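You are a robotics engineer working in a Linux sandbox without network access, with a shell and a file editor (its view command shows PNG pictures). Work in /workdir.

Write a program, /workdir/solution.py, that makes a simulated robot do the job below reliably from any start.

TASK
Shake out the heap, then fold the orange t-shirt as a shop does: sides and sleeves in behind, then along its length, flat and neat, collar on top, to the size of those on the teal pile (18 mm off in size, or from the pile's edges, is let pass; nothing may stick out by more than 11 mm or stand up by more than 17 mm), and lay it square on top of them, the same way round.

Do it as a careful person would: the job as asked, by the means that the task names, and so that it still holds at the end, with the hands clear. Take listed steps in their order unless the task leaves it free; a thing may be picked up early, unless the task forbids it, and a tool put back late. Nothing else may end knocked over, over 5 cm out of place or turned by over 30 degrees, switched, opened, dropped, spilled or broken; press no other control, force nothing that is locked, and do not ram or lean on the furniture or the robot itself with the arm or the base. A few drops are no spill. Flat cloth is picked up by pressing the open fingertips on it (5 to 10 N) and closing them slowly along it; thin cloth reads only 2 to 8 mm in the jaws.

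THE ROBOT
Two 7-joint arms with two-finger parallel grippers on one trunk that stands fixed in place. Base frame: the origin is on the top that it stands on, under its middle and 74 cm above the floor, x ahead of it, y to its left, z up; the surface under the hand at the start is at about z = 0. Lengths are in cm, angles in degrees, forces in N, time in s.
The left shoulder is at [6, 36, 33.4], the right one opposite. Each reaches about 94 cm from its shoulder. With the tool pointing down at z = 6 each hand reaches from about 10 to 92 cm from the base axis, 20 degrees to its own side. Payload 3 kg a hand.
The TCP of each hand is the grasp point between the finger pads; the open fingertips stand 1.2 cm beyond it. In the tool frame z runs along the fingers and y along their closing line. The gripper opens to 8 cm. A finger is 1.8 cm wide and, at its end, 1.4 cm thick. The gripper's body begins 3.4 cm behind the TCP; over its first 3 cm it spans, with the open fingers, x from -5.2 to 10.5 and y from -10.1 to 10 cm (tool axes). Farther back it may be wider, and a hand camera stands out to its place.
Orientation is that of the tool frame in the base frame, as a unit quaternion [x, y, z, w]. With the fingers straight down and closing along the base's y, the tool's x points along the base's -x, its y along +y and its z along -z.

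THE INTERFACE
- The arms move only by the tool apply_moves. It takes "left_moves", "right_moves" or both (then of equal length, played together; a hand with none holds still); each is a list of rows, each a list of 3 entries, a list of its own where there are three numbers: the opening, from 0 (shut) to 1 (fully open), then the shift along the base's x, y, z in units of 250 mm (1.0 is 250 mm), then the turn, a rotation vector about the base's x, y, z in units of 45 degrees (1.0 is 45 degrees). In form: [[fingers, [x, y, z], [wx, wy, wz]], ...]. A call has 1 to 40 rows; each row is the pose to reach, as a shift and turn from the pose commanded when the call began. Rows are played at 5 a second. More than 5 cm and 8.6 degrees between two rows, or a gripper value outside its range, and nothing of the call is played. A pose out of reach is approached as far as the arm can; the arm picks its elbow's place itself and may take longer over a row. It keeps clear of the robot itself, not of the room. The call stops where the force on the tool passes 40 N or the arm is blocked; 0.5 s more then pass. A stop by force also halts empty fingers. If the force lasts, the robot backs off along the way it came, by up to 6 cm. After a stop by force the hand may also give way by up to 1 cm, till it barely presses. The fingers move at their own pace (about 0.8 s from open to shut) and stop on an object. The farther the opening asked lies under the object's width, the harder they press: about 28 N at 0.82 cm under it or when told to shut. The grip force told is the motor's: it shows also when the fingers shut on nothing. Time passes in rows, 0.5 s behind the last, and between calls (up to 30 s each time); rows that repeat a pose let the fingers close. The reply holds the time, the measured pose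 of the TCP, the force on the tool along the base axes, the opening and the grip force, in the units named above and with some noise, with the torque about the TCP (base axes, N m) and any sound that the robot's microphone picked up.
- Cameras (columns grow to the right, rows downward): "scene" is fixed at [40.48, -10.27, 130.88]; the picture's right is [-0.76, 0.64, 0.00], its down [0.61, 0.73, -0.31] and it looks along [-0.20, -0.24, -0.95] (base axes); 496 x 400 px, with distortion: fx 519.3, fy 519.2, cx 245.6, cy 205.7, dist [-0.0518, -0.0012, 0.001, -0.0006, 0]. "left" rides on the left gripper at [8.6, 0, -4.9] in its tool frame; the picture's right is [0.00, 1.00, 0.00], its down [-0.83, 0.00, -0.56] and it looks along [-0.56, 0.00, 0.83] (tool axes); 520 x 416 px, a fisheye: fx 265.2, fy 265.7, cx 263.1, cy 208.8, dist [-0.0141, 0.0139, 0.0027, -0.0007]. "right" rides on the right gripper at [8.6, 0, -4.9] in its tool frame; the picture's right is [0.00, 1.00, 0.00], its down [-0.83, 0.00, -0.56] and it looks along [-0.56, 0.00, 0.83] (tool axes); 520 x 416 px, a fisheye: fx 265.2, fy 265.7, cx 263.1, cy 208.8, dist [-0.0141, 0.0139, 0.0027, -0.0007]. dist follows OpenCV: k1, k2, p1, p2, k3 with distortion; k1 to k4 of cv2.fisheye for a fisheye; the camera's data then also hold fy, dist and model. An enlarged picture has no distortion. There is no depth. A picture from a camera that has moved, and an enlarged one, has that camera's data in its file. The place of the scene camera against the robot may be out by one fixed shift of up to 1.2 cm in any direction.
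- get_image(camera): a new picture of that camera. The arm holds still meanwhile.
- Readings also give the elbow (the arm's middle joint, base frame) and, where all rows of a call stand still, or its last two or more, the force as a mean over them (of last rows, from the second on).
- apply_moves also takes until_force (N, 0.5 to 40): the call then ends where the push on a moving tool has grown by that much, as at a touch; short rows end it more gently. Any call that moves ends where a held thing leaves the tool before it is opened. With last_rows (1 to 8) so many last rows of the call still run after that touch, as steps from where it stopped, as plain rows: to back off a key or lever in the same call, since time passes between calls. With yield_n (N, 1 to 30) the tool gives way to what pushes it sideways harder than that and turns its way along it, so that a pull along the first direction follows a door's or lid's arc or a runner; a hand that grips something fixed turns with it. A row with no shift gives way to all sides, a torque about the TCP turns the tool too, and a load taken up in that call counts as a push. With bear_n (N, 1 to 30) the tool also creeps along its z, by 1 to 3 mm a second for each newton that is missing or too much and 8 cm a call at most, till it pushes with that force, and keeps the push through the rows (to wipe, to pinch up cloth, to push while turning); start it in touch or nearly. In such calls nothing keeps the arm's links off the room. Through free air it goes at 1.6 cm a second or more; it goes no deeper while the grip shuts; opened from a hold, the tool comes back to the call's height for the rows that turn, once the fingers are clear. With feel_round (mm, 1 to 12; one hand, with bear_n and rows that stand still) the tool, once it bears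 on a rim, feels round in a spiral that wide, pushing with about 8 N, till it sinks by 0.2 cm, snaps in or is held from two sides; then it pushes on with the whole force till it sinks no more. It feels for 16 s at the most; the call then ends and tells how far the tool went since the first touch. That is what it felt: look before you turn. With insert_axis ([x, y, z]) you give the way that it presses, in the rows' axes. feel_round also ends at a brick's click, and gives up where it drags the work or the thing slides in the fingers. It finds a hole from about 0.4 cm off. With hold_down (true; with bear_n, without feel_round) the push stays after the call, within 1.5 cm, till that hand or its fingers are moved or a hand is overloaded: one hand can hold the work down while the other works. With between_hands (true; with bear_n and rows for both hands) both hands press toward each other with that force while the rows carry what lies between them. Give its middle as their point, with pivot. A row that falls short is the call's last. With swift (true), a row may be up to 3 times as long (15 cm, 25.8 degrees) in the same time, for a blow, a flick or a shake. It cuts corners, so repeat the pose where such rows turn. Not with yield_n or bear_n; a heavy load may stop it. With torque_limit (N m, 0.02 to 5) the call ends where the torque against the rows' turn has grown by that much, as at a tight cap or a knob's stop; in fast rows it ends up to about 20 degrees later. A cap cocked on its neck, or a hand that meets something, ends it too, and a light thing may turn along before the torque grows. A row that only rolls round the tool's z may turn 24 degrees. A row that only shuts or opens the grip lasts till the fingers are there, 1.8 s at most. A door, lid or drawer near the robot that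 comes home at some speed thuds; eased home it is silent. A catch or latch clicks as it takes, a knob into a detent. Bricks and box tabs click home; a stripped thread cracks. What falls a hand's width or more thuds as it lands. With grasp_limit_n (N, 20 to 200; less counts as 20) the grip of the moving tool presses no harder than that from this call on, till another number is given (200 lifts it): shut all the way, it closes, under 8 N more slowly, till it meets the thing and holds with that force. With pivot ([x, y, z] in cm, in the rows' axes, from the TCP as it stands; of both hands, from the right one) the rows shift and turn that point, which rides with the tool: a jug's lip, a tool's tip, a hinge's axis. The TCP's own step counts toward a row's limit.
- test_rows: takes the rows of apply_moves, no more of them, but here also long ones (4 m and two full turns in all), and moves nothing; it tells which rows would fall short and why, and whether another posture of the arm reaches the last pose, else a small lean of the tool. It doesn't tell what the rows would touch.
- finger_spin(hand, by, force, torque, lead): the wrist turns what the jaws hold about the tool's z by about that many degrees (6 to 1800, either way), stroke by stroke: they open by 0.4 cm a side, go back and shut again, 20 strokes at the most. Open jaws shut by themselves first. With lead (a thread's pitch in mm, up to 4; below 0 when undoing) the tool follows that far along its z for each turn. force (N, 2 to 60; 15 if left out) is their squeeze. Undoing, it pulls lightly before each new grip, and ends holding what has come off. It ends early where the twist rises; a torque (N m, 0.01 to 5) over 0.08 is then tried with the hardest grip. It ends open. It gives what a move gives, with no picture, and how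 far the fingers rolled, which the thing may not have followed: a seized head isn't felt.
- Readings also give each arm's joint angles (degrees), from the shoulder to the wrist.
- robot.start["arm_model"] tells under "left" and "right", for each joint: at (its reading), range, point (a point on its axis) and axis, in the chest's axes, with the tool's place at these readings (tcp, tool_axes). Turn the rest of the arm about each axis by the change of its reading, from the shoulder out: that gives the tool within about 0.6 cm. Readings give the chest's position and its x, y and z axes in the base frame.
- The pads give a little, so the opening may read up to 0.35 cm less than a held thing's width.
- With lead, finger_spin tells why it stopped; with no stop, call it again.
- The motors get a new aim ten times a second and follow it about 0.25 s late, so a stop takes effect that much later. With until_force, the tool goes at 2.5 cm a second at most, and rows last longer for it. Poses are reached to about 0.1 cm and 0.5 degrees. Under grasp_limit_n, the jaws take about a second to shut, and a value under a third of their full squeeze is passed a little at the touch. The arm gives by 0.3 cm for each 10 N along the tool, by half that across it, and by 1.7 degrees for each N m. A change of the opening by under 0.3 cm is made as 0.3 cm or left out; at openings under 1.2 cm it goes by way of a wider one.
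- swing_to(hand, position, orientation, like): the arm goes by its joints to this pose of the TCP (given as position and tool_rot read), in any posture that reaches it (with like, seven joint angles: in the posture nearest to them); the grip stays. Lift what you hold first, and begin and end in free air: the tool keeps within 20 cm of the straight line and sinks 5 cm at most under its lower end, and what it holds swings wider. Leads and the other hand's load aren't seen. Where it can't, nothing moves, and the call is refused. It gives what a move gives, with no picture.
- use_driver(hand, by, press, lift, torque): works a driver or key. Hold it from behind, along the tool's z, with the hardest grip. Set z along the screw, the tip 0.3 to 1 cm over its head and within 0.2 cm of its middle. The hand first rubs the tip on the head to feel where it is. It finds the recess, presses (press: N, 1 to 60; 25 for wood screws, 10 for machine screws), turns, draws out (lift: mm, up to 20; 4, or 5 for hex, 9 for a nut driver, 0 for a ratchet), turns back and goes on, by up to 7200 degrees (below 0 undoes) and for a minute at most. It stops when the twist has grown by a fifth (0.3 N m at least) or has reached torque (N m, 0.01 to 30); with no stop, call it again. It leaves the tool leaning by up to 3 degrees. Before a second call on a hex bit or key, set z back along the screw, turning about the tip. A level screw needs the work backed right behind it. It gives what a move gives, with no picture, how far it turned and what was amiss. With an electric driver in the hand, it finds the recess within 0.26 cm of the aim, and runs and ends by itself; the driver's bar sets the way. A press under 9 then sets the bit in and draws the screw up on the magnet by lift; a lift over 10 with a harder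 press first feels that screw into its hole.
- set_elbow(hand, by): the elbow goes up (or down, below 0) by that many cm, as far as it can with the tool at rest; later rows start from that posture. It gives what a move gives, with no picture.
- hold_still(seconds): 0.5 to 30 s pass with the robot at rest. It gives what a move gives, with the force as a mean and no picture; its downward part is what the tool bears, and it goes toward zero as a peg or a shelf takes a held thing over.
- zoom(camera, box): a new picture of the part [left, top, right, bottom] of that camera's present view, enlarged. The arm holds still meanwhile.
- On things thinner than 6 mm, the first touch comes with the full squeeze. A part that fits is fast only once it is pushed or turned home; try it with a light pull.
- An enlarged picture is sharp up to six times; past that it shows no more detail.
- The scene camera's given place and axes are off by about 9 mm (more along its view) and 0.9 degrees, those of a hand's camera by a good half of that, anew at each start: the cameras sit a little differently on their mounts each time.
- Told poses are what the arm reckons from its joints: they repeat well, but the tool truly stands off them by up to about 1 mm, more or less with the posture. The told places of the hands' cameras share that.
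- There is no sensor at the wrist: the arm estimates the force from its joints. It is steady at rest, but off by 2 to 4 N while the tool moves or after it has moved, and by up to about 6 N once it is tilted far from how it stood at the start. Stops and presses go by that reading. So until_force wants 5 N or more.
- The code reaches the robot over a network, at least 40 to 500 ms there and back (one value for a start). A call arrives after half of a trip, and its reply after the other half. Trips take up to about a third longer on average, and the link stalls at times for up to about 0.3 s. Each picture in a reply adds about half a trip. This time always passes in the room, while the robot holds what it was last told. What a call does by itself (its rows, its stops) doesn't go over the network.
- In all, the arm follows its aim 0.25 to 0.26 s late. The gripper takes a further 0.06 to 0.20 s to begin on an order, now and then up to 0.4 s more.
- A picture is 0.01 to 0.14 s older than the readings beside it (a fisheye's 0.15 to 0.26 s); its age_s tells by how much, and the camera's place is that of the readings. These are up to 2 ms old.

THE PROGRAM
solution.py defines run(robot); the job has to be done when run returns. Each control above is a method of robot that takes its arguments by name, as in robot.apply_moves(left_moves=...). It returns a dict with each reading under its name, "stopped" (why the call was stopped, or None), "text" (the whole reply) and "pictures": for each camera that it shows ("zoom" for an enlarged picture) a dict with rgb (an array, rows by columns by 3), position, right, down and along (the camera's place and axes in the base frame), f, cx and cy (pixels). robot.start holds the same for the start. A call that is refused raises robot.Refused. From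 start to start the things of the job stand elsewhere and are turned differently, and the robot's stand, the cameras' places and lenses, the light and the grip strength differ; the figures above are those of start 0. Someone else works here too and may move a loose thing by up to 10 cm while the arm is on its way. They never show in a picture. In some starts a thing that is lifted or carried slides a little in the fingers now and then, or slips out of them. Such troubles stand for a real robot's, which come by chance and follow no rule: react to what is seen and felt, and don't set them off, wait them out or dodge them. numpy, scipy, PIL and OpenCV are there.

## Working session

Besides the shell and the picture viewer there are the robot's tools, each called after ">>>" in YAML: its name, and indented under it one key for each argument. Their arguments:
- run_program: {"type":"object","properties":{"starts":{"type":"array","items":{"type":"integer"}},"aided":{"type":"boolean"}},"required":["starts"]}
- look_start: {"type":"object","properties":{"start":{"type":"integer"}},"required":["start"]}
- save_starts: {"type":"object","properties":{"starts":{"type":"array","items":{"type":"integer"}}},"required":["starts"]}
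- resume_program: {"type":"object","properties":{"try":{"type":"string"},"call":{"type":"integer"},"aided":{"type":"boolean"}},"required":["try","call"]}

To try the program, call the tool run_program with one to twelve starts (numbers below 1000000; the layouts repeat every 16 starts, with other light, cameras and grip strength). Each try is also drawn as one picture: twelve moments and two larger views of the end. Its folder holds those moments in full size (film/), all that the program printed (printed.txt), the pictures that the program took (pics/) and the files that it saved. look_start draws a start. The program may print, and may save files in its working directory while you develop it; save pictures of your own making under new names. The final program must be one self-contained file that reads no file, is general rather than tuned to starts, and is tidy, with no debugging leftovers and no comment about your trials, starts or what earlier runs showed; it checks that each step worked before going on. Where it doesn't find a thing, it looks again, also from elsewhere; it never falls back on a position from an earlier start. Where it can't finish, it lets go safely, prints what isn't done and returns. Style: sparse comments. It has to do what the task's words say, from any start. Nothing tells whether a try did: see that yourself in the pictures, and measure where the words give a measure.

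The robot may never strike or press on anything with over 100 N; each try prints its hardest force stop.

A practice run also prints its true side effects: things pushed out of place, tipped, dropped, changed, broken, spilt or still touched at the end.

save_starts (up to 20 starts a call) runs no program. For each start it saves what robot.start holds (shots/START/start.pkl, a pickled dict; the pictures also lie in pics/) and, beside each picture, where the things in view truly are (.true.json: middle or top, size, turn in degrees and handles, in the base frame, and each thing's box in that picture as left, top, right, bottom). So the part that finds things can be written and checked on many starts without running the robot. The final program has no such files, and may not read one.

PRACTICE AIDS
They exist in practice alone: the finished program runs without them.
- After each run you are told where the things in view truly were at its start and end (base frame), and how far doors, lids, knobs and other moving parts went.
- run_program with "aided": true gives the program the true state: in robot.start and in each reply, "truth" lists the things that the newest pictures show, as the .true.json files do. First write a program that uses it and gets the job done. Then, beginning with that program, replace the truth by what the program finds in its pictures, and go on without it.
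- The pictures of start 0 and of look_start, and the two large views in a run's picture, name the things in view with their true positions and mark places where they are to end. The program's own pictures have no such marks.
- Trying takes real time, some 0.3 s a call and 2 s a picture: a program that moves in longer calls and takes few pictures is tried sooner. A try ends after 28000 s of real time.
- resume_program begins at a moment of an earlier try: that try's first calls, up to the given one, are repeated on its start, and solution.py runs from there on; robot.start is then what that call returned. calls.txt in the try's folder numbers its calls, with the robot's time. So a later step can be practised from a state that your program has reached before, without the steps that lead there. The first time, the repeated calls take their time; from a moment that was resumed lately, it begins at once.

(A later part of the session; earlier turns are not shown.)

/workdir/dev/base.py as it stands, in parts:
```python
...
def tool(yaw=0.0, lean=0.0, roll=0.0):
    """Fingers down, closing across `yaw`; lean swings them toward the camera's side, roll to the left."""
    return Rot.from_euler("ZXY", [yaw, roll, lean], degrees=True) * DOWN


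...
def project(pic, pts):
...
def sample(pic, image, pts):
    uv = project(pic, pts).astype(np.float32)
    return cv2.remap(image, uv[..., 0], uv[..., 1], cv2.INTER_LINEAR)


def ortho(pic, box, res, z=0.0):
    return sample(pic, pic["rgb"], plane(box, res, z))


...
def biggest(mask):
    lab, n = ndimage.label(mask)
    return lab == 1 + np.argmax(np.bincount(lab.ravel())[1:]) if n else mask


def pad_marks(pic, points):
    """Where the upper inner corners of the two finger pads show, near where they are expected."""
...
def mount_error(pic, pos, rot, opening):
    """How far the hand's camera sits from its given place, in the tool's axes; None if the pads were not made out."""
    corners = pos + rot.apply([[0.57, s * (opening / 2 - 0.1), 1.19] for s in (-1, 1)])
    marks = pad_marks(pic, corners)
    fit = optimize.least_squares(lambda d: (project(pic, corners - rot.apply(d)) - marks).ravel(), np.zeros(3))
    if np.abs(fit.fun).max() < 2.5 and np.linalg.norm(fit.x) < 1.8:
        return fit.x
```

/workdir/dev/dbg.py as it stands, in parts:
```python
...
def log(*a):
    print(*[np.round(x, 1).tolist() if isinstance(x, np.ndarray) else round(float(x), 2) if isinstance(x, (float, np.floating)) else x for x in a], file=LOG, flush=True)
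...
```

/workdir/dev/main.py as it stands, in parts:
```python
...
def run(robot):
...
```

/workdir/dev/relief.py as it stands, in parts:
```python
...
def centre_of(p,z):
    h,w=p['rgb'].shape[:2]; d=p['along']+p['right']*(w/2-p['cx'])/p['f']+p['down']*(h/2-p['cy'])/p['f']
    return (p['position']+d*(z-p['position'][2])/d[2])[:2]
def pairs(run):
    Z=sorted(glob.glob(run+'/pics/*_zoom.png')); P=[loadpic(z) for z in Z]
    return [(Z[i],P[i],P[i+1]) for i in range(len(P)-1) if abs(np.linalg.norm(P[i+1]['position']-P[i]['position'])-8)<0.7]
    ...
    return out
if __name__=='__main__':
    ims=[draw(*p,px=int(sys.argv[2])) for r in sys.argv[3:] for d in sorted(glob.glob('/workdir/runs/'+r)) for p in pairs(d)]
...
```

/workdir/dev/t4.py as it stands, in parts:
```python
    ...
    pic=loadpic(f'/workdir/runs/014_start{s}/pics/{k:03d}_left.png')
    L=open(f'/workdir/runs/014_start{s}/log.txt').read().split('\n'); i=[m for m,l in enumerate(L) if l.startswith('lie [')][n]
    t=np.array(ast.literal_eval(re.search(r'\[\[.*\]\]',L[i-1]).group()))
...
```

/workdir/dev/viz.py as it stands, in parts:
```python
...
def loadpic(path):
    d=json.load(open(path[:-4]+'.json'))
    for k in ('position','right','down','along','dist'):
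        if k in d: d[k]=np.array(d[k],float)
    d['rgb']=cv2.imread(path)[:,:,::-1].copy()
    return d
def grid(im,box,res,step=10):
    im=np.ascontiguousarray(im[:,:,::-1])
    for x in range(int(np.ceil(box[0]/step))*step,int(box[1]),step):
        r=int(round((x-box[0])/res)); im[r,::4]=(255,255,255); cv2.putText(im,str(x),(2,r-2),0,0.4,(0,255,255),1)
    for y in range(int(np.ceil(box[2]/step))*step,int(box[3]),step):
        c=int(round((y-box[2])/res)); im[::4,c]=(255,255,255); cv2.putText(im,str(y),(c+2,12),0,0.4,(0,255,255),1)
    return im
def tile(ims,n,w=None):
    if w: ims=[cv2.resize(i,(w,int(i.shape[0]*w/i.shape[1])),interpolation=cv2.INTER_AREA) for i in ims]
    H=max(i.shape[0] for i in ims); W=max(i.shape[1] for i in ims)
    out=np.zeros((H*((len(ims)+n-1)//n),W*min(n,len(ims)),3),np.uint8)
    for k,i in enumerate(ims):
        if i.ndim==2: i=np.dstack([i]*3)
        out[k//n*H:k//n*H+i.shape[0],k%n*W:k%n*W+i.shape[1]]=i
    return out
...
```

View /workdir/pics/a.png

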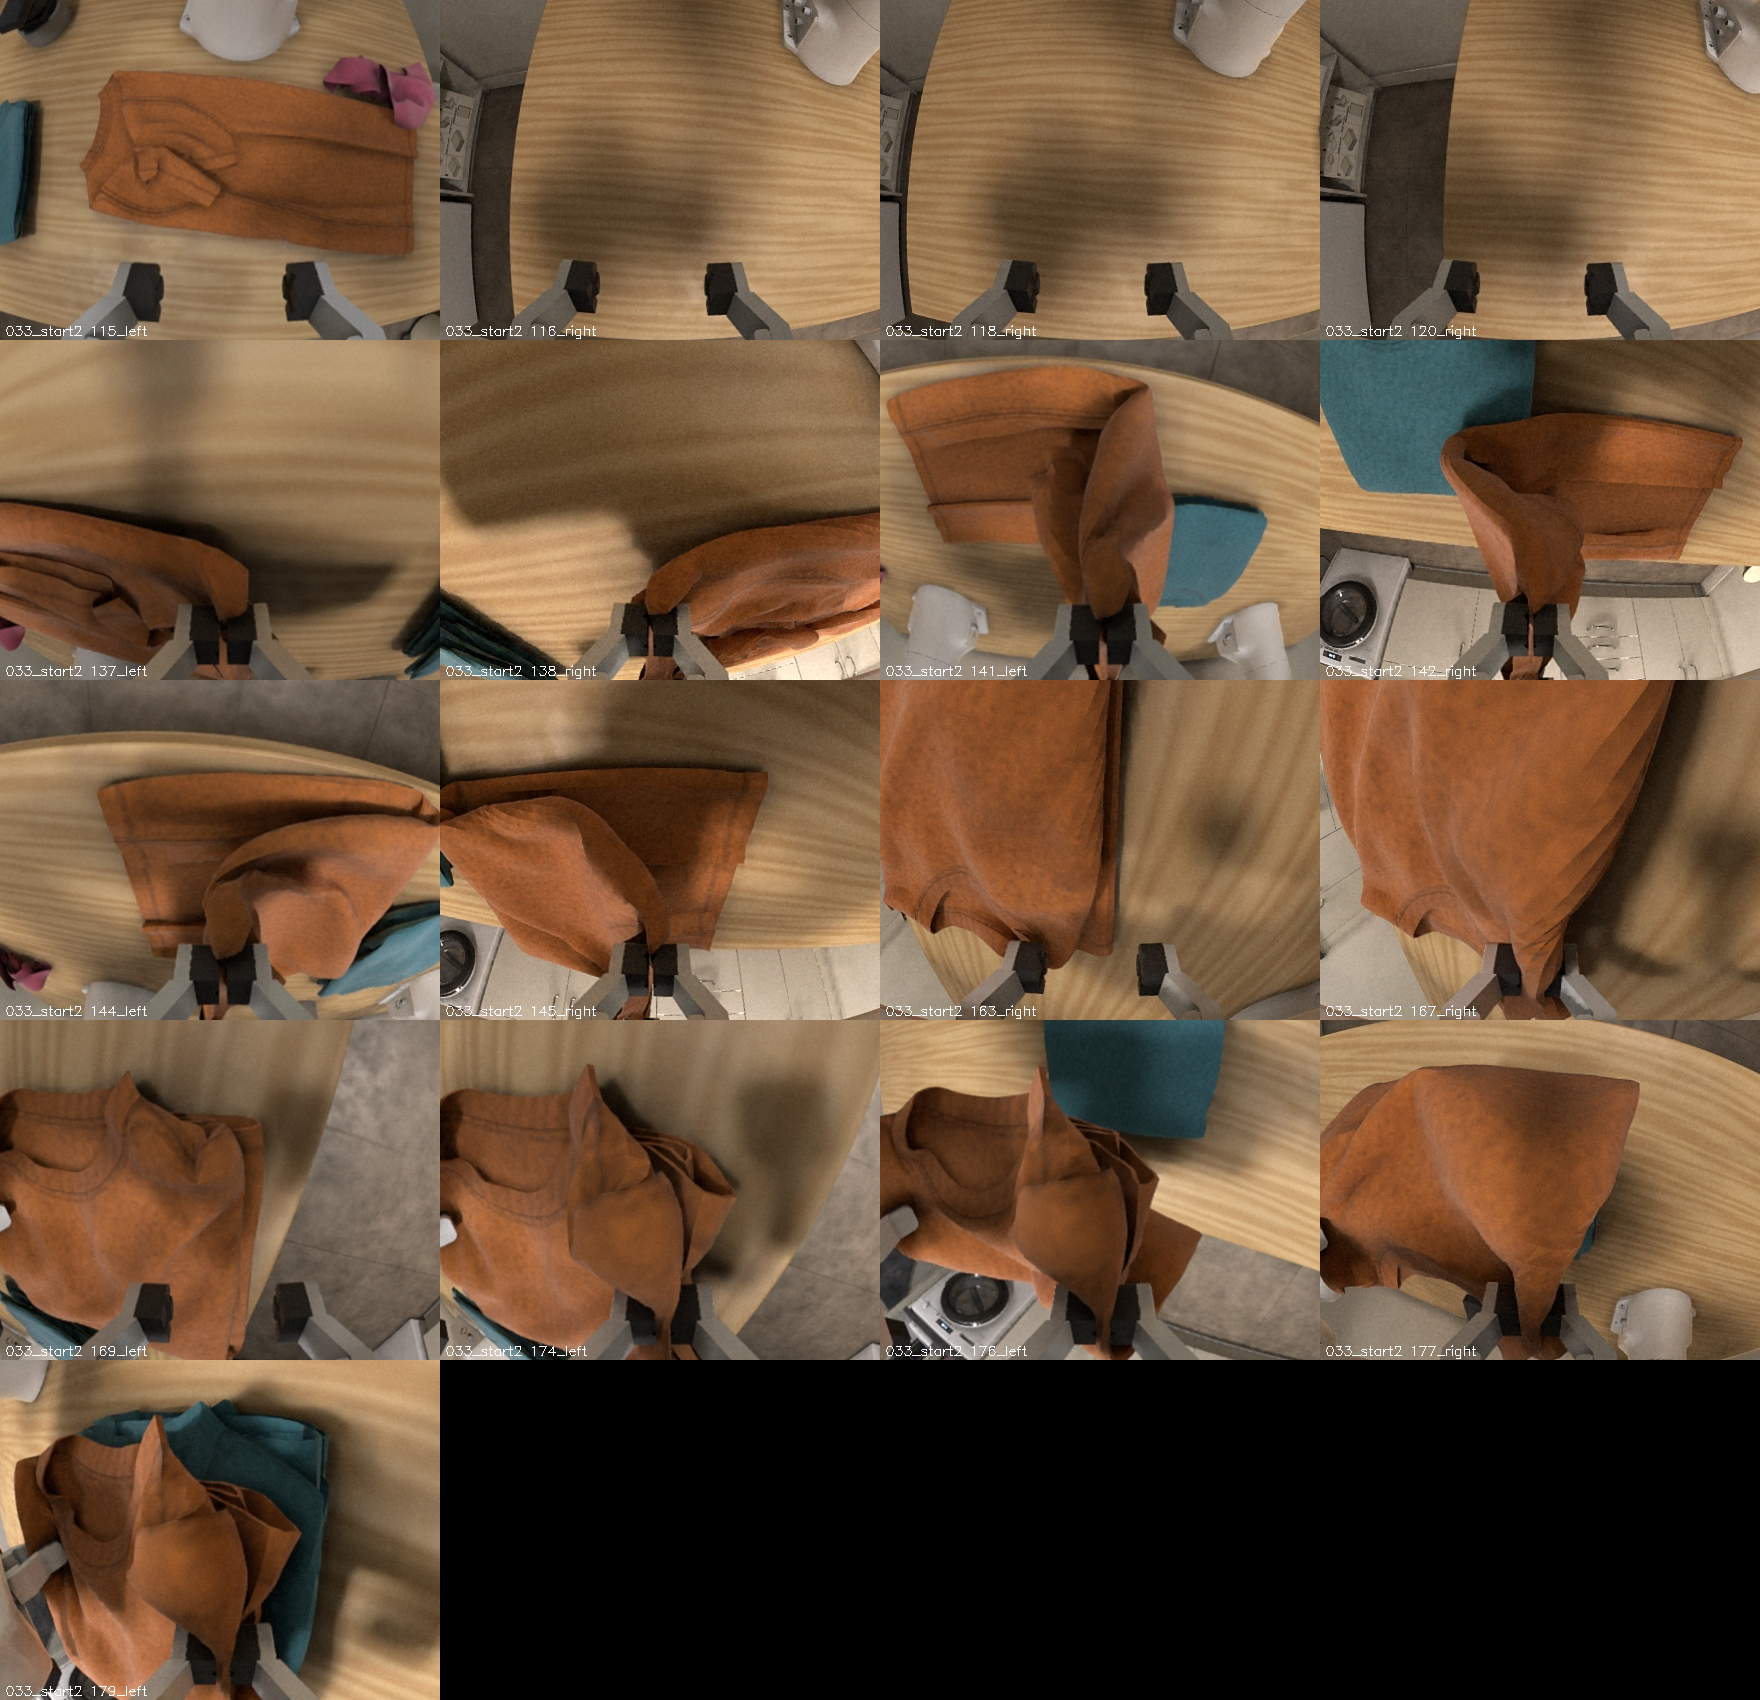

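```bash
cd /workdir; cat > /tmp/c.py <<'E'
import sys; sys.path.insert(0,'/workdir/dev')
from viz import *
from base import *
ims=[]
for n,y in (('115_left',33),('116_right',-66),('118_right',-57),('120_right',-75)):
    p=loadpic(f'/workdir/runs/033_start2/pics/{n}.png')
    # tool pose from the camera pose
    Rc=np.c_[p['right'],p['down'],p['along']]; 
    M=np.c_[[0,1,0],[-0.83,0,-0.56],[-0.56,0,0.83]]; 
    rot=tool(0,40); pos=np.array([38,y,24.])
    print(n,'cam in tool',rot.inv().apply(p['position']-pos).round(2), rot.inv().apply([p['right'],p['down'],p['along']]).round(3).tolist(), p['f'],p['cx'],p['cy'])
    for op in (4.75,):
        corners=pos+rot.apply([[0.57,s*(op/2-0.1),1.19] for s in (-1,1)])
        marks=pad_marks(p,corners)
        fit=optimize.least_squares(lambda d:(project(p,corners-rot.apply(d))-marks).ravel(),np.zeros(3))
        print(marks.tolist(),project(p,corners).round(1).tolist(),fit.x.round(2),fit.fun.round(1))
    im=cv2.resize(p['rgb'][240:340,140:380,::-1],None,fx=4,fy=4,interpolation=cv2.INTER_CUBIC); im=np.clip(im*1.8,0,255).astype(np.uint8)
    for m,c in ((marks,(0,255,0)),(project(p,corners),(0,0,255))):
        for u,v in m: cv2.drawMarker(im,(int((u-140+.5)*4),int((v-240+.5)*4)),c,0,20,1)
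    ims.append(im)
cv2.imwrite('/workdir/pics/a.png',tile(ims,2))
E
python /tmp/c.py; grep -n "opening" runs/033_start2/calls.txt | head -3; sed -n 84,96p runs/033_start2/calls.txt | cut -c1-200
```

```text
115_left cam in tool [ 8.53 -0.02 -4.92] [[-0.003, 1.0, -0.002], [-0.827, -0.004, -0.562], [-0.562, 0.0, 0.827]] 265.2 263.1 208.8
[[203.0, 283.0], [322.0, 282.0]] [[203.8, 292.4], [323.9, 291.9]] [-0.19  0.05 -0.33] [ 0.  -0.3  0.   0.3]
116_right cam in tool [ 8.04  0.02 -4.05] [[0.003, 1.0, 0.001], [-0.824, 0.003, -0.566], [-0.566, 0.0, 0.824]] 265.2 263.1 208.8
[[199.0, 281.0], [305.0, 283.0]] [[196.1, 301.5], [328.1, 301.9]] [ 1.28  0.45 -1.98] [-0.   0.4 -0.  -0.4]
118_right cam in tool [ 8.03  0.08 -4.07] [[0.003, 1.0, 0.002], [-0.824, 0.004, -0.566], [-0.566, 0.0, 0.824]] 265.2 263.1 208.8
[[199.0, 281.0], [304.0, 283.0]] [[194.4, 300.6], [326.4, 301.4]] [ 1.38  0.42 -2.02] [-0.   0.4 -0.  -0.4]
120_right cam in tool [ 8.04  0.08 -4.05] [[0.003, 1.0, 0.002], [-0.824, 0.004, -0.566], [-0.566, 0.001, 0.824]] 265.2 263.1 208.8
[[199.0, 281.0], [304.0, 283.0]] [[194.3, 301.3], [326.4, 302.0]] [ 1.37  0.42 -2.04] [-0.   0.4 -0.  -0.4]
84 181.1 s zoom
85 182.3 s apply_moves
86 182.4 s get_image
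87 185.5 s apply_moves
88 185.6 s get_image
89 185.7 s get_image
90 187.2 s apply_moves
91 187.2 s get_image
92 189.1 s apply_moves
93 189.1 s get_image
94 191.8 s apply_moves
95 191.8 s get_image
96 193.3 s apply_moves
```

View /workdir/pics/a.png

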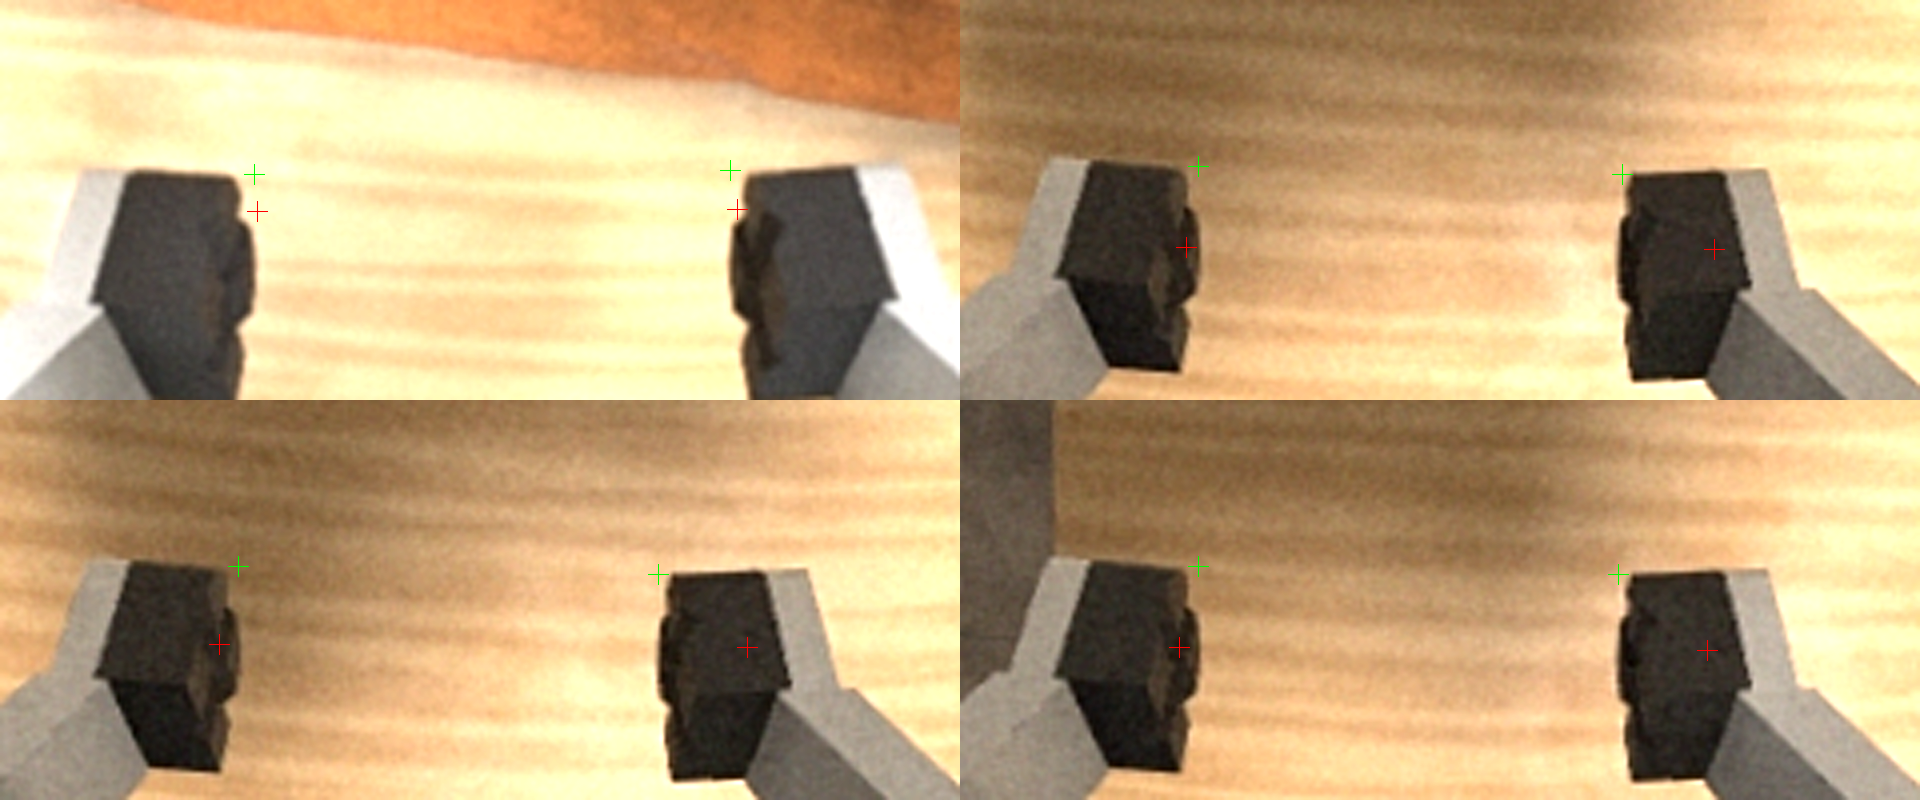

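```bash
cd /workdir; cat > /tmp/c.py <<'E'
import sys; sys.path.insert(0,'/workdir/dev')
from viz import *
from base import *
M=np.c_[[0,1,0],[-0.826,0,-0.564],[-0.564,0,0.826]]
def fix(p,d):
    Rc=np.c_[p['right'],p['down'],p['along']]; R=Rc@M.T
    return dict(p,position=p['position']+R@np.array(d))
box=(15,56,-20,35); res=0.1; ims=[]
for l,r in (('141_left','142_right'),('144_left','145_right')):
    a=loadpic(f'/workdir/runs/033_start2/pics/{l}.png'); b=loadpic(f'/workdir/runs/033_start2/pics/{r}.png')
    for p in (fix(a,[-.22,.08,-.31]),b,fix(b,[1.33,.43,-2.0])):
        im=ortho(p,box,res,0.6); ims.append(grid(np.clip(im*1.6,0,255).astype(np.uint8),box,res,5))
cv2.imwrite('/workdir/pics/a.png',tile(ims,3))
E
python /tmp/c.py
```

```text
(no output)
```

View /workdir/pics/a.png

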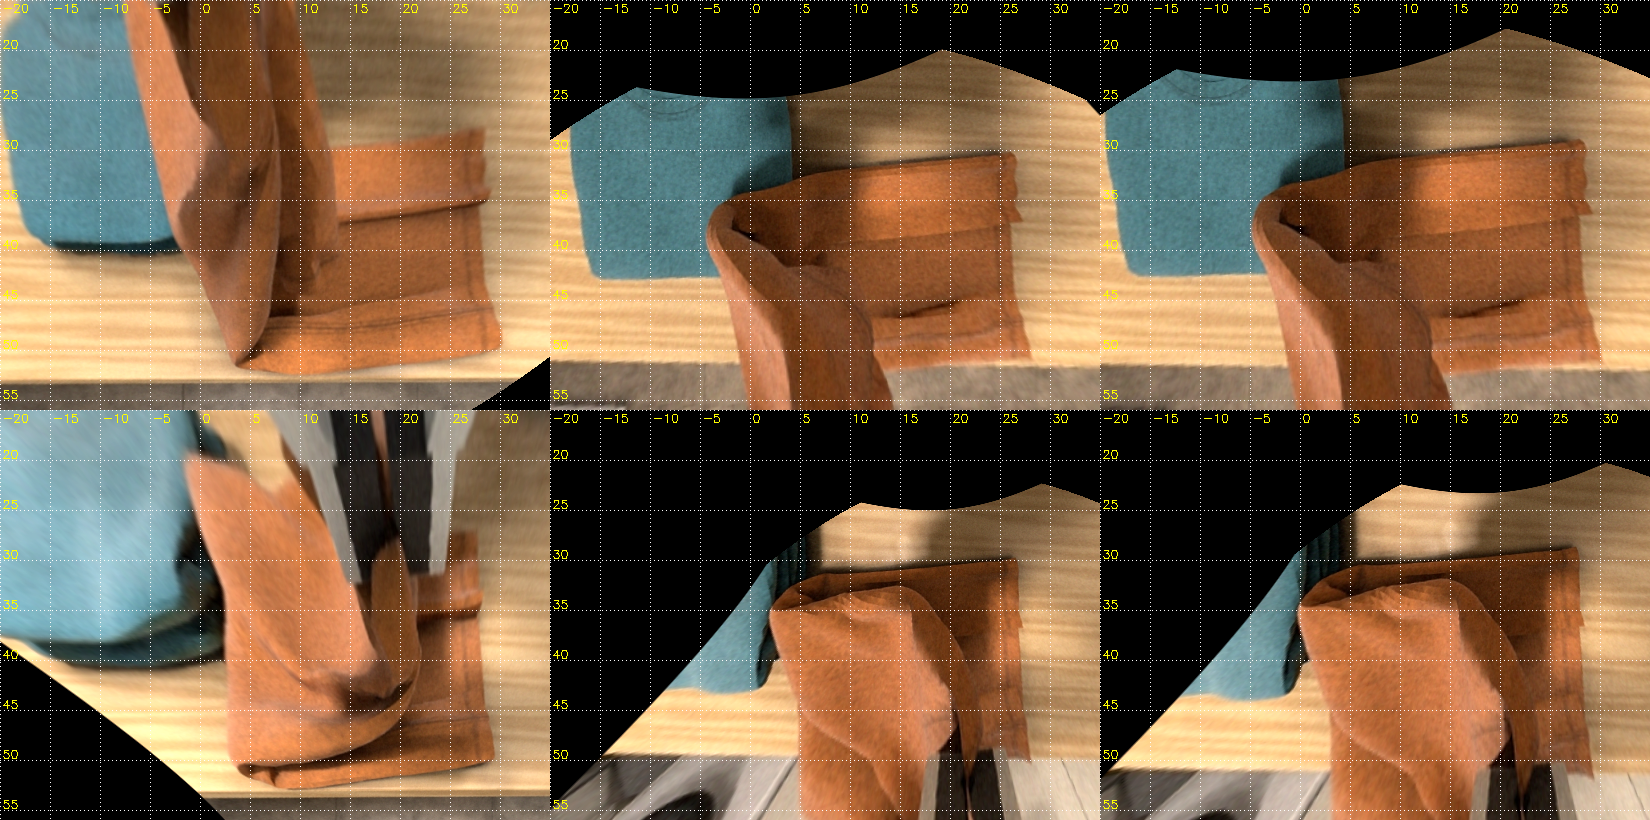

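```bash
cd /workdir; sed -i 's/np.linalg.norm(fit.x) < 1.8/np.linalg.norm(fit.x) < 3.6/' dev/base.py; cat > dev/end.py <<'E'
"""end.py NCOLS PX RUNGLOB [packet]: last stereo pair in the pile's frame."""
import sys,re; sys.path.insert(0,'/workdir/dev')
from viz import *
from base import *
from relief import pairs, centre_of
M=np.c_[[0,1,0],[-0.826,0,-0.564],[-0.564,0,0.826]]
def fix(p,d):
    R=np.c_[p['right'],p['down'],p['along']]@M.T
    return dict(p,position=p['position']+R@np.array(d))
def frame(c,yaw,z,half=15,res=0.06):
    a=np.array([np.cos(np.radians(yaw)),np.sin(np.radians(yaw))]); s=np.array([-a[1],a[0]])
    A,S=np.meshgrid(np.arange(-half,half,res),np.arange(-half,half,res),indexing='ij')
    xy=c+A[...,None]*a+S[...,None]*s
    return np.dstack([xy,np.full_like(A,z)]),a,s
def relief(a,b,P,ax,res):
    def grey(p):
        g=sample(p,p['rgb'],P).astype(np.float32).sum(2); g=np.log(g+10)
        g=cv2.GaussianBlur(g,(0,0),0.7)-cv2.GaussianBlur(g,(0,0),6); g/=np.sqrt(cv2.GaussianBlur(g*g,(0,0),8))+0.004
        return np.clip(128+45*g,0,255).astype(np.uint8)
    dis=cv2.DISOpticalFlow_create(cv2.DISOPTICAL_FLOW_PRESET_MEDIUM); dis.setFinestScale(0); dis.setPatchSize(12); dis.setPatchStride(3)
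    flow=dis.calc(grey(a),grey(b),None)[...,::-1]*res@np.array(ax)
    z=P[0,0,2]; B=(b['position']-a['position'])[:2]; n=np.linalg.norm(B); d=-(flow@B)/n; H=a['position'][2]-z
    return z+H*d/(n+d)
def nums(l): return [float(x) for x in re.findall(r'-?\d+\.?\d*',l)]
def draw(run,px,packet):
    L=open(run+'/log.txt').read().split('\n')
    m=[l for l in L if l.startswith('mount left [')]; d=np.array(nums(m[-1]))/10 if m else np.zeros(3)
    PP=[p for p in pairs(run) if (centre_of(p[1],2)[1]<3)!=packet]
    if not PP: return
    n,a,b=PP[-1]; a,b=fix(a,d),fix(b,d); res=0.06
    if packet:
        v=nums([l for l in L if l.startswith('bundle')][-1]); yaw=v[3]+180; c=np.array(v[4:6])-12*np.array([np.cos(np.radians(yaw)),np.sin(np.radians(yaw))]); z0=0; size=(23.1,20.6)
    else:
        v=nums([l for l in L if l.startswith('pile [')][-1]); c=np.array(v[:2]); yaw=v[4]-90; z0=4.1; size=(max(v[2:4]),min(v[2:4]))
    P,ax,s=frame(c,yaw,z0+1.4)
    h=relief(a,b,P,(ax,s),res); im=sample(a,a['rgb'],P)
    lg=np.log(cv2.GaussianBlur(im.astype(np.float32),(0,0),1)+3); hue=lg[...,0]-lg[...,1]
    mid=hue[200:300,200:300].mean(); mask=biggest(ndimage.binary_opening(hue>mid-0.17,iterations=3)); mask=ndimage.binary_fill_holes(mask)
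    I,J=np.nonzero(mask); A,S=I*res-15,J*res-15
    inner=ndimage.binary_erosion(mask,iterations=10); hs=cv2.medianBlur(h.astype(np.float32),5)[inner]
    T=[l for l in L if 'truth' in l]; top=T[-1].split()[-1] if T and not packet else ''
    txt=['len %.1f (%.1f..%.1f) wid %.1f (%.1f..%.1f)'%(np.ptp(A),A.min(),A.max(),np.ptp(S),S.min(),S.max()),'h50 %.1f h90 %.1f h99.5 %.1f top %s'%(*np.percentile(hs,[50,90,99.5]),top)]
    print(run.split('/')[-1],*txt,'pile',size)
    col=cv2.applyColorMap(np.clip((h-z0)/5*255,0,255).astype(np.uint8),cv2.COLORMAP_TURBO); col[~mask]//=4
    im=np.ascontiguousarray(np.clip(im*(105/np.median(im[mask][:,0])*1.3),0,255).astype(np.uint8)[...,::-1])
    for g,colr in ((0,(0,255,0)),(1.1,(0,255,255))):
        p=[int((15+k*(size[i]/2+g))/res) for k in(-1,1) for i in (1,0)]; cv2.rectangle(im,p[:2],p[2:],colr,1)
    out=cv2.resize(np.hstack([im,col]),(2*px,px),interpolation=cv2.INTER_AREA)
    cv2.putText(out,run.split('/')[-1],(3,px-4),0,0.42,(255,255,255),1)
    for k,t in enumerate(txt): cv2.putText(out,t,(px-20,11+k*(px-15)),0,0.38,(255,255,255),1)
    return out
if __name__=='__main__':
    ims=[draw(d,int(sys.argv[2]),k) for d in sorted(glob.glob('/workdir/runs/'+sys.argv[3]),key=lambda d:(d.split('_')[0],int(d.split('start')[1]))) for k in ((True,False) if len(sys.argv)>4 else (False,))]
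    cv2.imwrite('/workdir/pics/a.png',tile([i for i in ims if i is not None],int(sys.argv[1])))
E
python dev/end.py 2 480 033_start2 p
```

```text
033_start2 len 24.5 (-12.3..12.2) wid 22.3 (-11.1..11.2) h50 2.8 h90 3.7 h99.5 4.1 top  pile (23.1, 20.6)
033_start2 len 24.5 (-11.8..12.7) wid 22.3 (-11.9..10.4) h50 6.8 h90 7.6 h99.5 8.0 top 8.5 pile (22.9, 20.6)
```

View /workdir/pics/a.png

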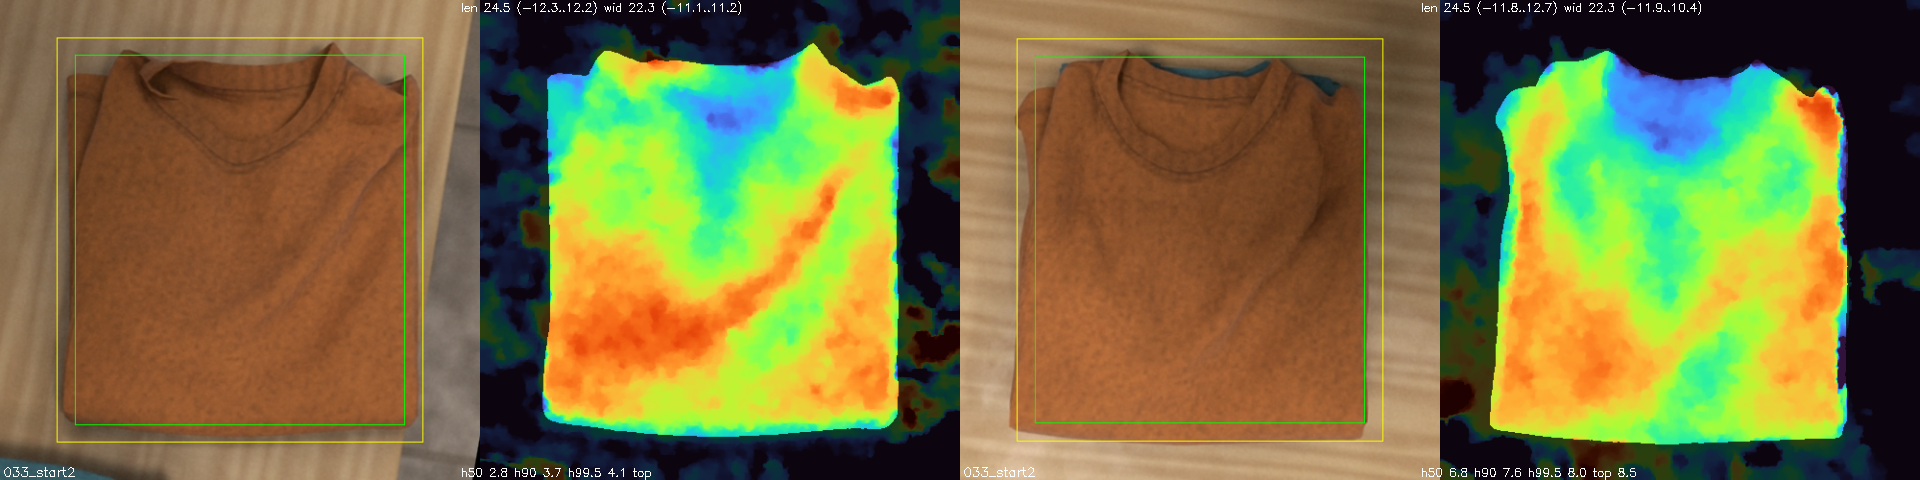

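```bash
cd /workdir; cat > /tmp/c.py <<'E'
import sys,re; sys.path.insert(0,'/workdir/dev')
from viz import *
from base import *
from relief import centre_of
ims=[]
for p in sorted(glob.glob('/workdir/runs/*/pics/*_zoom.png')):
    z=loadpic(p); half=z['rgb'].shape[1]/2/z['f']*z['position'][2]; c=centre_of(z,0.5)
    print(p[14:],z['rgb'].shape[:2],round(half,1),c.round(0),z['position'].round(0))
E
python /tmp/c.py | awk '{print}' | cut -c1-110 | head -120
```

```text
003_start0/pics/009_zoom.png (520, 520) 22.7 [ 42. -11.] [ 36. -10.  48.]
004_start0/pics/002_zoom.png (520, 520) 27.5 [ 20. -12.] [32.  0. 36.]
004_start0/pics/003_zoom.png (520, 520) 17.5 [ 23. -46.] [ 27. -45.  38.]
010_start6/pics/032_zoom.png (520, 520) 11.2 [39. 20.] [36. 38. 57.]
010_start6/pics/048_zoom.png (520, 520) 31.9 [30. 35.] [38. 33. 56.]
010_start6/pics/049_zoom.png (520, 520) 11.5 [36. 20.] [38. 33. 56.]
013_start0/pics/034_zoom.png (520, 520) 11.0 [38. 41.] [38. 33. 56.]
013_start0/pics/049_zoom.png (520, 520) 11.0 [41. 50.] [38. 33. 56.]
013_start0/pics/073_zoom.png (520, 520) 20.0 [ 31. -10.] [32. -8. 50.]
013_start0/pics/095_zoom.png (520, 520) 20.5 [ 31. -11.] [32. -8. 50.]
013_start13/pics/033_zoom.png (520, 520) 14.0 [17. 22.] [38. 33. 56.]
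013_start13/pics/078_zoom.png (520, 520) 10.9 [39. 44.] [38. 33. 56.]
013_start13/pics/091_zoom.png (520, 520) 10.8 [43. 49.] [38. 33. 56.]
013_start9/pics/035_zoom.png (520, 520) 10.7 [43. 46.] [38. 33. 55.]
013_start9/pics/050_zoom.png (520, 520) 11.1 [40. 50.] [38. 33. 55.]
013_start9/pics/074_zoom.png (520, 520) 20.5 [26. -6.] [32. -8. 50.]
013_start9/pics/096_zoom.png (520, 520) 21.0 [26. -6.] [32. -8. 50.]
014_start0/pics/048_zoom.png (520, 520) 10.1 [67. 25.] [38. 33. 56.]
014_start1/pics/073_zoom.png (520, 520) 10.2 [66. 28.] [38. 33. 56.]
014_start10/pics/047_zoom.png (520, 520) 11.4 [39. 11.] [38. 33. 56.]
014_start11/pics/048_zoom.png (520, 520) 11.1 [43. 11.] [38. 33. 56.]
014_start3/pics/048_zoom.png (520, 520) 11.5 [39. 10.] [38. 33. 56.]
014_start4/pics/047_zoom.png (520, 520) 11.1 [42. 12.] [38. 33. 56.]
014_start5/pics/046_zoom.png (520, 520) 12.0 [80.  2.] [38. 33. 56.]
014_start6/pics/047_zoom.png (520, 520) 11.0 [43. 14.] [38. 33. 56.]
014_start7/pics/098_zoom.png (520, 520) 10.2 [67. 26.] [38. 33. 56.]
014_start8/pics/046_zoom.png (520, 520) 11.3 [39. 14.] [38. 33. 56.]
014_start9/pics/048_zoom.png (520, 520) 11.3 [39. 12.] [38. 33. 56.]
016_start19/pics/048_zoom.png (520, 520) 13.2 [27. 14.] [38. 33. 56.]
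016_start25/pics/073_zoom.png (520, 520) 14.1 [24. 14.] [38. 33. 56.]
017_start0/pics/048_zoom.png (520, 520) 12.6 [30. 16.] [38. 33. 56.]
017_start0/pics/077_zoom.png (520, 520) 13.4 [27. 14.] [38. 33. 56.]
017_start1/pics/048_zoom.png (520, 520) 13.2 [29. 13.] [38. 33. 56.]
017_start11/pics/083_zoom.png (520, 520) 13.7 [26. 14.] [38. 33. 56.]
017_start4/pics/099_zoom.png (520, 520) 13.3 [28. 14.] [38. 33. 56.]
017_start6/pics/051_zoom.png (520, 520) 12.9 [28. 15.] [38. 33. 56.]
017_start6/pics/086_zoom.png (520, 520) 20.0 [31. -4.] [32. -8. 50.]
017_start9/pics/053_zoom.png (520, 520) 13.0 [29. 15.] [38. 33. 56.]
018_start13/pics/081_zoom.png (520, 520) 19.0 [24. 26.] [38. 33. 56.]
018_start13/pics/090_zoom.png (520, 520) 20.6 [ 30. -16.] [32. -8. 50.]
018_start13/pics/112_zoom.png (520, 520) 21.1 [ 30. -16.] [32. -8. 50.]
018_start3/pics/077_zoom.png (520, 520) 19.0 [24. 27.] [38. 33. 56.]
018_start3/pics/087_zoom.png (520, 520) 20.6 [ 32. -18.] [32. -8. 50.]
018_start3/pics/110_zoom.png (520, 520) 21.0 [ 32. -18.] [32. -8. 50.]
018_start5/pics/080_zoom.png (520, 520) 18.7 [24. 27.] [38. 33. 56.]
018_start5/pics/104_zoom.png (520, 520) 18.6 [36. 21.] [38. 33. 56.]
018_start5/pics/107_zoom.png (520, 520) 20.1 [30. -5.] [32. -8. 50.]
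018_start5/pics/125_zoom.png (520, 520) 20.6 [30. -5.] [32. -8. 50.]
018_start6/pics/081_zoom.png (520, 520) 18.7 [24. 27.] [38. 33. 56.]
018_start6/pics/091_zoom.png (520, 520) 20.0 [31. -4.] [32. -8. 50.]
018_start6/pics/113_zoom.png (520, 520) 20.4 [31. -4.] [32. -8. 50.]
018_start9/pics/078_zoom.png (520, 520) 18.8 [24. 27.] [38. 33. 56.]
018_start9/pics/103_zoom.png (520, 520) 18.8 [36. 18.] [38. 33. 56.]
018_start9/pics/107_zoom.png (520, 520) 20.5 [26. -6.] [32. -8. 50.]
018_start9/pics/125_zoom.png (520, 520) 21.0 [26. -6.] [32. -8. 50.]
019_start1/pics/087_zoom.png (520, 520) 19.1 [24. 26.] [38. 33. 56.]
019_start1/pics/098_zoom.png (520, 520) 19.9 [30. -7.] [32. -8. 50.]
019_start1/pics/121_zoom.png (520, 520) 20.5 [30. -7.] [32. -8. 50.]
019_start15/pics/085_zoom.png (520, 520) 18.9 [24. 27.] [38. 33. 56.]
019_start15/pics/110_zoom.png (520, 520) 19.1 [36. 16.] [38. 33. 56.]
019_start15/pics/113_zoom.png (520, 520) 20.3 [ 30. -15.] [32. -8. 50.]
019_start15/pics/131_zoom.png (520, 520) 20.9 [ 30. -16.] [32. -8. 50.]
019_start2/pics/085_zoom.png (520, 520) 18.9 [24. 27.] [38. 33. 56.]
019_start2/pics/109_zoom.png (520, 520) 19.0 [36. 18.] [38. 33. 56.]
019_start2/pics/112_zoom.png (520, 520) 20.2 [27. -6.] [32. -8. 50.]
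019_start2/pics/130_zoom.png (520, 520) 20.8 [27. -6.] [32. -8. 50.]
019_start6/pics/085_zoom.png (520, 520) 18.9 [24. 27.] [38. 33. 56.]
019_start6/pics/097_zoom.png (520, 520) 19.9 [31. -4.] [32. -8. 50.]
019_start6/pics/119_zoom.png (520, 520) 20.4 [31. -4.] [32. -8. 50.]
020_start1/pics/087_zoom.png (520, 520) 18.9 [24. 26.] [38. 33. 56.]
020_start1/pics/090_zoom.png (520, 520) 20.0 [30. -7.] [32. -8. 50.]
020_start1/pics/114_zoom.png (520, 520) 20.5 [30. -7.] [32. -8. 50.]
020_start13/pics/086_zoom.png (520, 520) 19.1 [24. 26.] [38. 33. 56.]
020_start13/pics/090_zoom.png (520, 520) 20.5 [ 30. -16.] [32. -8. 50.]
020_start13/pics/113_zoom.png (520, 520) 21.2 [ 30. -16.] [32. -8. 50.]
020_start15/pics/085_zoom.png (520, 520) 18.8 [24. 27.] [38. 33. 56.]
020_start15/pics/103_zoom.png (520, 520) 19.2 [34. 15.] [38. 33. 56.]
020_start15/pics/107_zoom.png (520, 520) 20.3 [ 30. -15.] [32. -8. 50.]
020_start15/pics/125_zoom.png (520, 520) 20.9 [ 30. -16.] [32. -8. 50.]
020_start2/pics/086_zoom.png (520, 520) 18.9 [24. 27.] [38. 33. 56.]
020_start2/pics/105_zoom.png (520, 520) 19.1 [34. 18.] [38. 33. 56.]
020_start2/pics/108_zoom.png (520, 520) 20.4 [27. -6.] [32. -8. 50.]
020_start2/pics/126_zoom.png (520, 520) 20.8 [27. -6.] [32. -8. 50.]
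020_start3/pics/084_zoom.png (520, 520) 19.1 [24. 27.] [38. 33. 56.]
020_start3/pics/102_zoom.png (520, 520) 19.3 [34. 15.] [38. 33. 56.]
020_start3/pics/106_zoom.png (520, 520) 20.6 [ 32. -18.] [32. -8. 50.]
020_start3/pics/124_zoom.png (520, 520) 21.2 [ 32. -18.] [32. -8. 50.]
020_start6/pics/084_zoom.png (520, 520) 19.0 [24. 26.] [38. 33. 56.]
020_start6/pics/087_zoom.png (520, 520) 20.0 [31. -4.] [32. -8. 50.]
020_start6/pics/111_zoom.png (520, 520) 20.5 [31. -4.] [32. -8. 50.]
020_start8/pics/085_zoom.png (520, 520) 19.2 [24. 27.] [38. 33. 56.]
020_start8/pics/103_zoom.png (520, 520) 18.9 [34. 20.] [38. 33. 56.]
020_start8/pics/107_zoom.png (520, 520) 20.2 [28. -6.] [32. -8. 50.]
020_start8/pics/125_zoom.png (520, 520) 20.8 [28. -6.] [32. -8. 50.]
020_start9/pics/083_zoom.png (520, 520) 19.1 [24. 27.] [38. 33. 56.]
020_start9/pics/086_zoom.png (520, 520) 20.5 [26. -6.] [32. -8. 50.]
020_start9/pics/110_zoom.png (520, 520) 20.9 [26. -6.] [32. -8. 50.]
021_start0/pics/068_zoom.png (520, 520) 13.5 [26. 14.] [38. 33. 56.]
021_start0/pics/098_zoom.png (520, 520) 18.8 [24. 28.] [38. 33. 56.]
021_start0/pics/102_zoom.png (520, 520) 20.0 [ 31. -10.] [32. -8. 50.]
021_start0/pics/128_zoom.png (520, 520) 20.4 [ 31. -10.] [32. -8. 50.]
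021_start1/pics/063_zoom.png (520, 520) 13.3 [27. 16.] [38. 33. 56.]
021_start1/pics/094_zoom.png (520, 520) 18.6 [24. 29.] [38. 33. 55.]
021_start1/pics/097_zoom.png (520, 520) 20.2 [30. -7.] [32. -8. 50.]
021_start2/pics/065_zoom.png (520, 520) 13.3 [27. 14.] [38. 33. 56.]
021_start2/pics/095_zoom.png (520, 520) 18.9 [23. 27.] [38. 33. 56.]
021_start2/pics/119_zoom.png (520, 520) 18.6 [35. 22.] [38. 33. 56.]
021_start2/pics/122_zoom.png (520, 520) 20.3 [27. -6.] [32. -8. 50.]
021_start2/pics/140_zoom.png (520, 520) 20.8 [27. -6.] [32. -8. 50.]
021_start4/pics/060_zoom.png (520, 520) 13.0 [28. 16.] [38. 33. 56.]
021_start4/pics/093_zoom.png (520, 520) 18.5 [26. 28.] [38. 33. 56.]
021_start4/pics/097_zoom.png (520, 520) 20.0 [31. -8.] [32. -8. 50.]
021_start4/pics/124_zoom.png (520, 520) 20.5 [30. -8.] [32. -8. 50.]
021_start6/pics/063_zoom.png (520, 520) 13.1 [27. 15.] [38. 33. 56.]
021_start6/pics/095_zoom.png (520, 520) 19.1 [24. 27.] [38. 33. 56.]
021_start6/pics/098_zoom.png (520, 520) 20.0 [31. -4.] [32. -8. 50.]
021_start6/pics/125_zoom.png (520, 520) 20.5 [31. -4.] [32. -8. 50.]
021_start9/pics/064_zoom.png (520, 520) 13.1 [27. 16.] [38. 33. 56.]
022_start2/pics/087_zoom.png (520, 520) 20.4 [27. -6.] [32. -8. 50.]
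023_start0/pics/092_zoom.png (520, 520) 20.1 [ 31. -10.] [32. -8. 50.]
```

```bash
cd /workdir; cat > dev/necks.py <<'E'
import sys,re; sys.path.insert(0,'/workdir/dev')
from viz import *
from base import *
from relief import centre_of
def necks(pat='0[1-9]*'):
    for p in sorted(glob.glob('/workdir/runs/'+pat+'/pics/*_zoom.png')):
        z=loadpic(p); half=z['rgb'].shape[1]/2/z['f']*z['position'][2]; c=centre_of(z,0.5)
        if half<14.5 and c[0]<46 and 8<c[1]<25: yield p,z,c
if __name__=='__main__':
    ims=[]
    for p,z,c in necks(*sys.argv[1:]):
        box=(c[0]-10,c[0]+10,c[1]-7,c[1]+9); im=ortho(z,box,0.07,0.5); im=np.ascontiguousarray(np.clip(im*(105/np.median(im)),0,255).astype(np.uint8)[...,::-1])
        cv2.putText(im,p.split('runs/')[1].replace('/pics/',' ')[:-9],(3,12),0,0.4,(255,255,255),1); ims.append(im)
    cv2.imwrite('/workdir/pics/a.png',tile(ims,8))
E
python dev/necks.py
```

```text
(no output)
```

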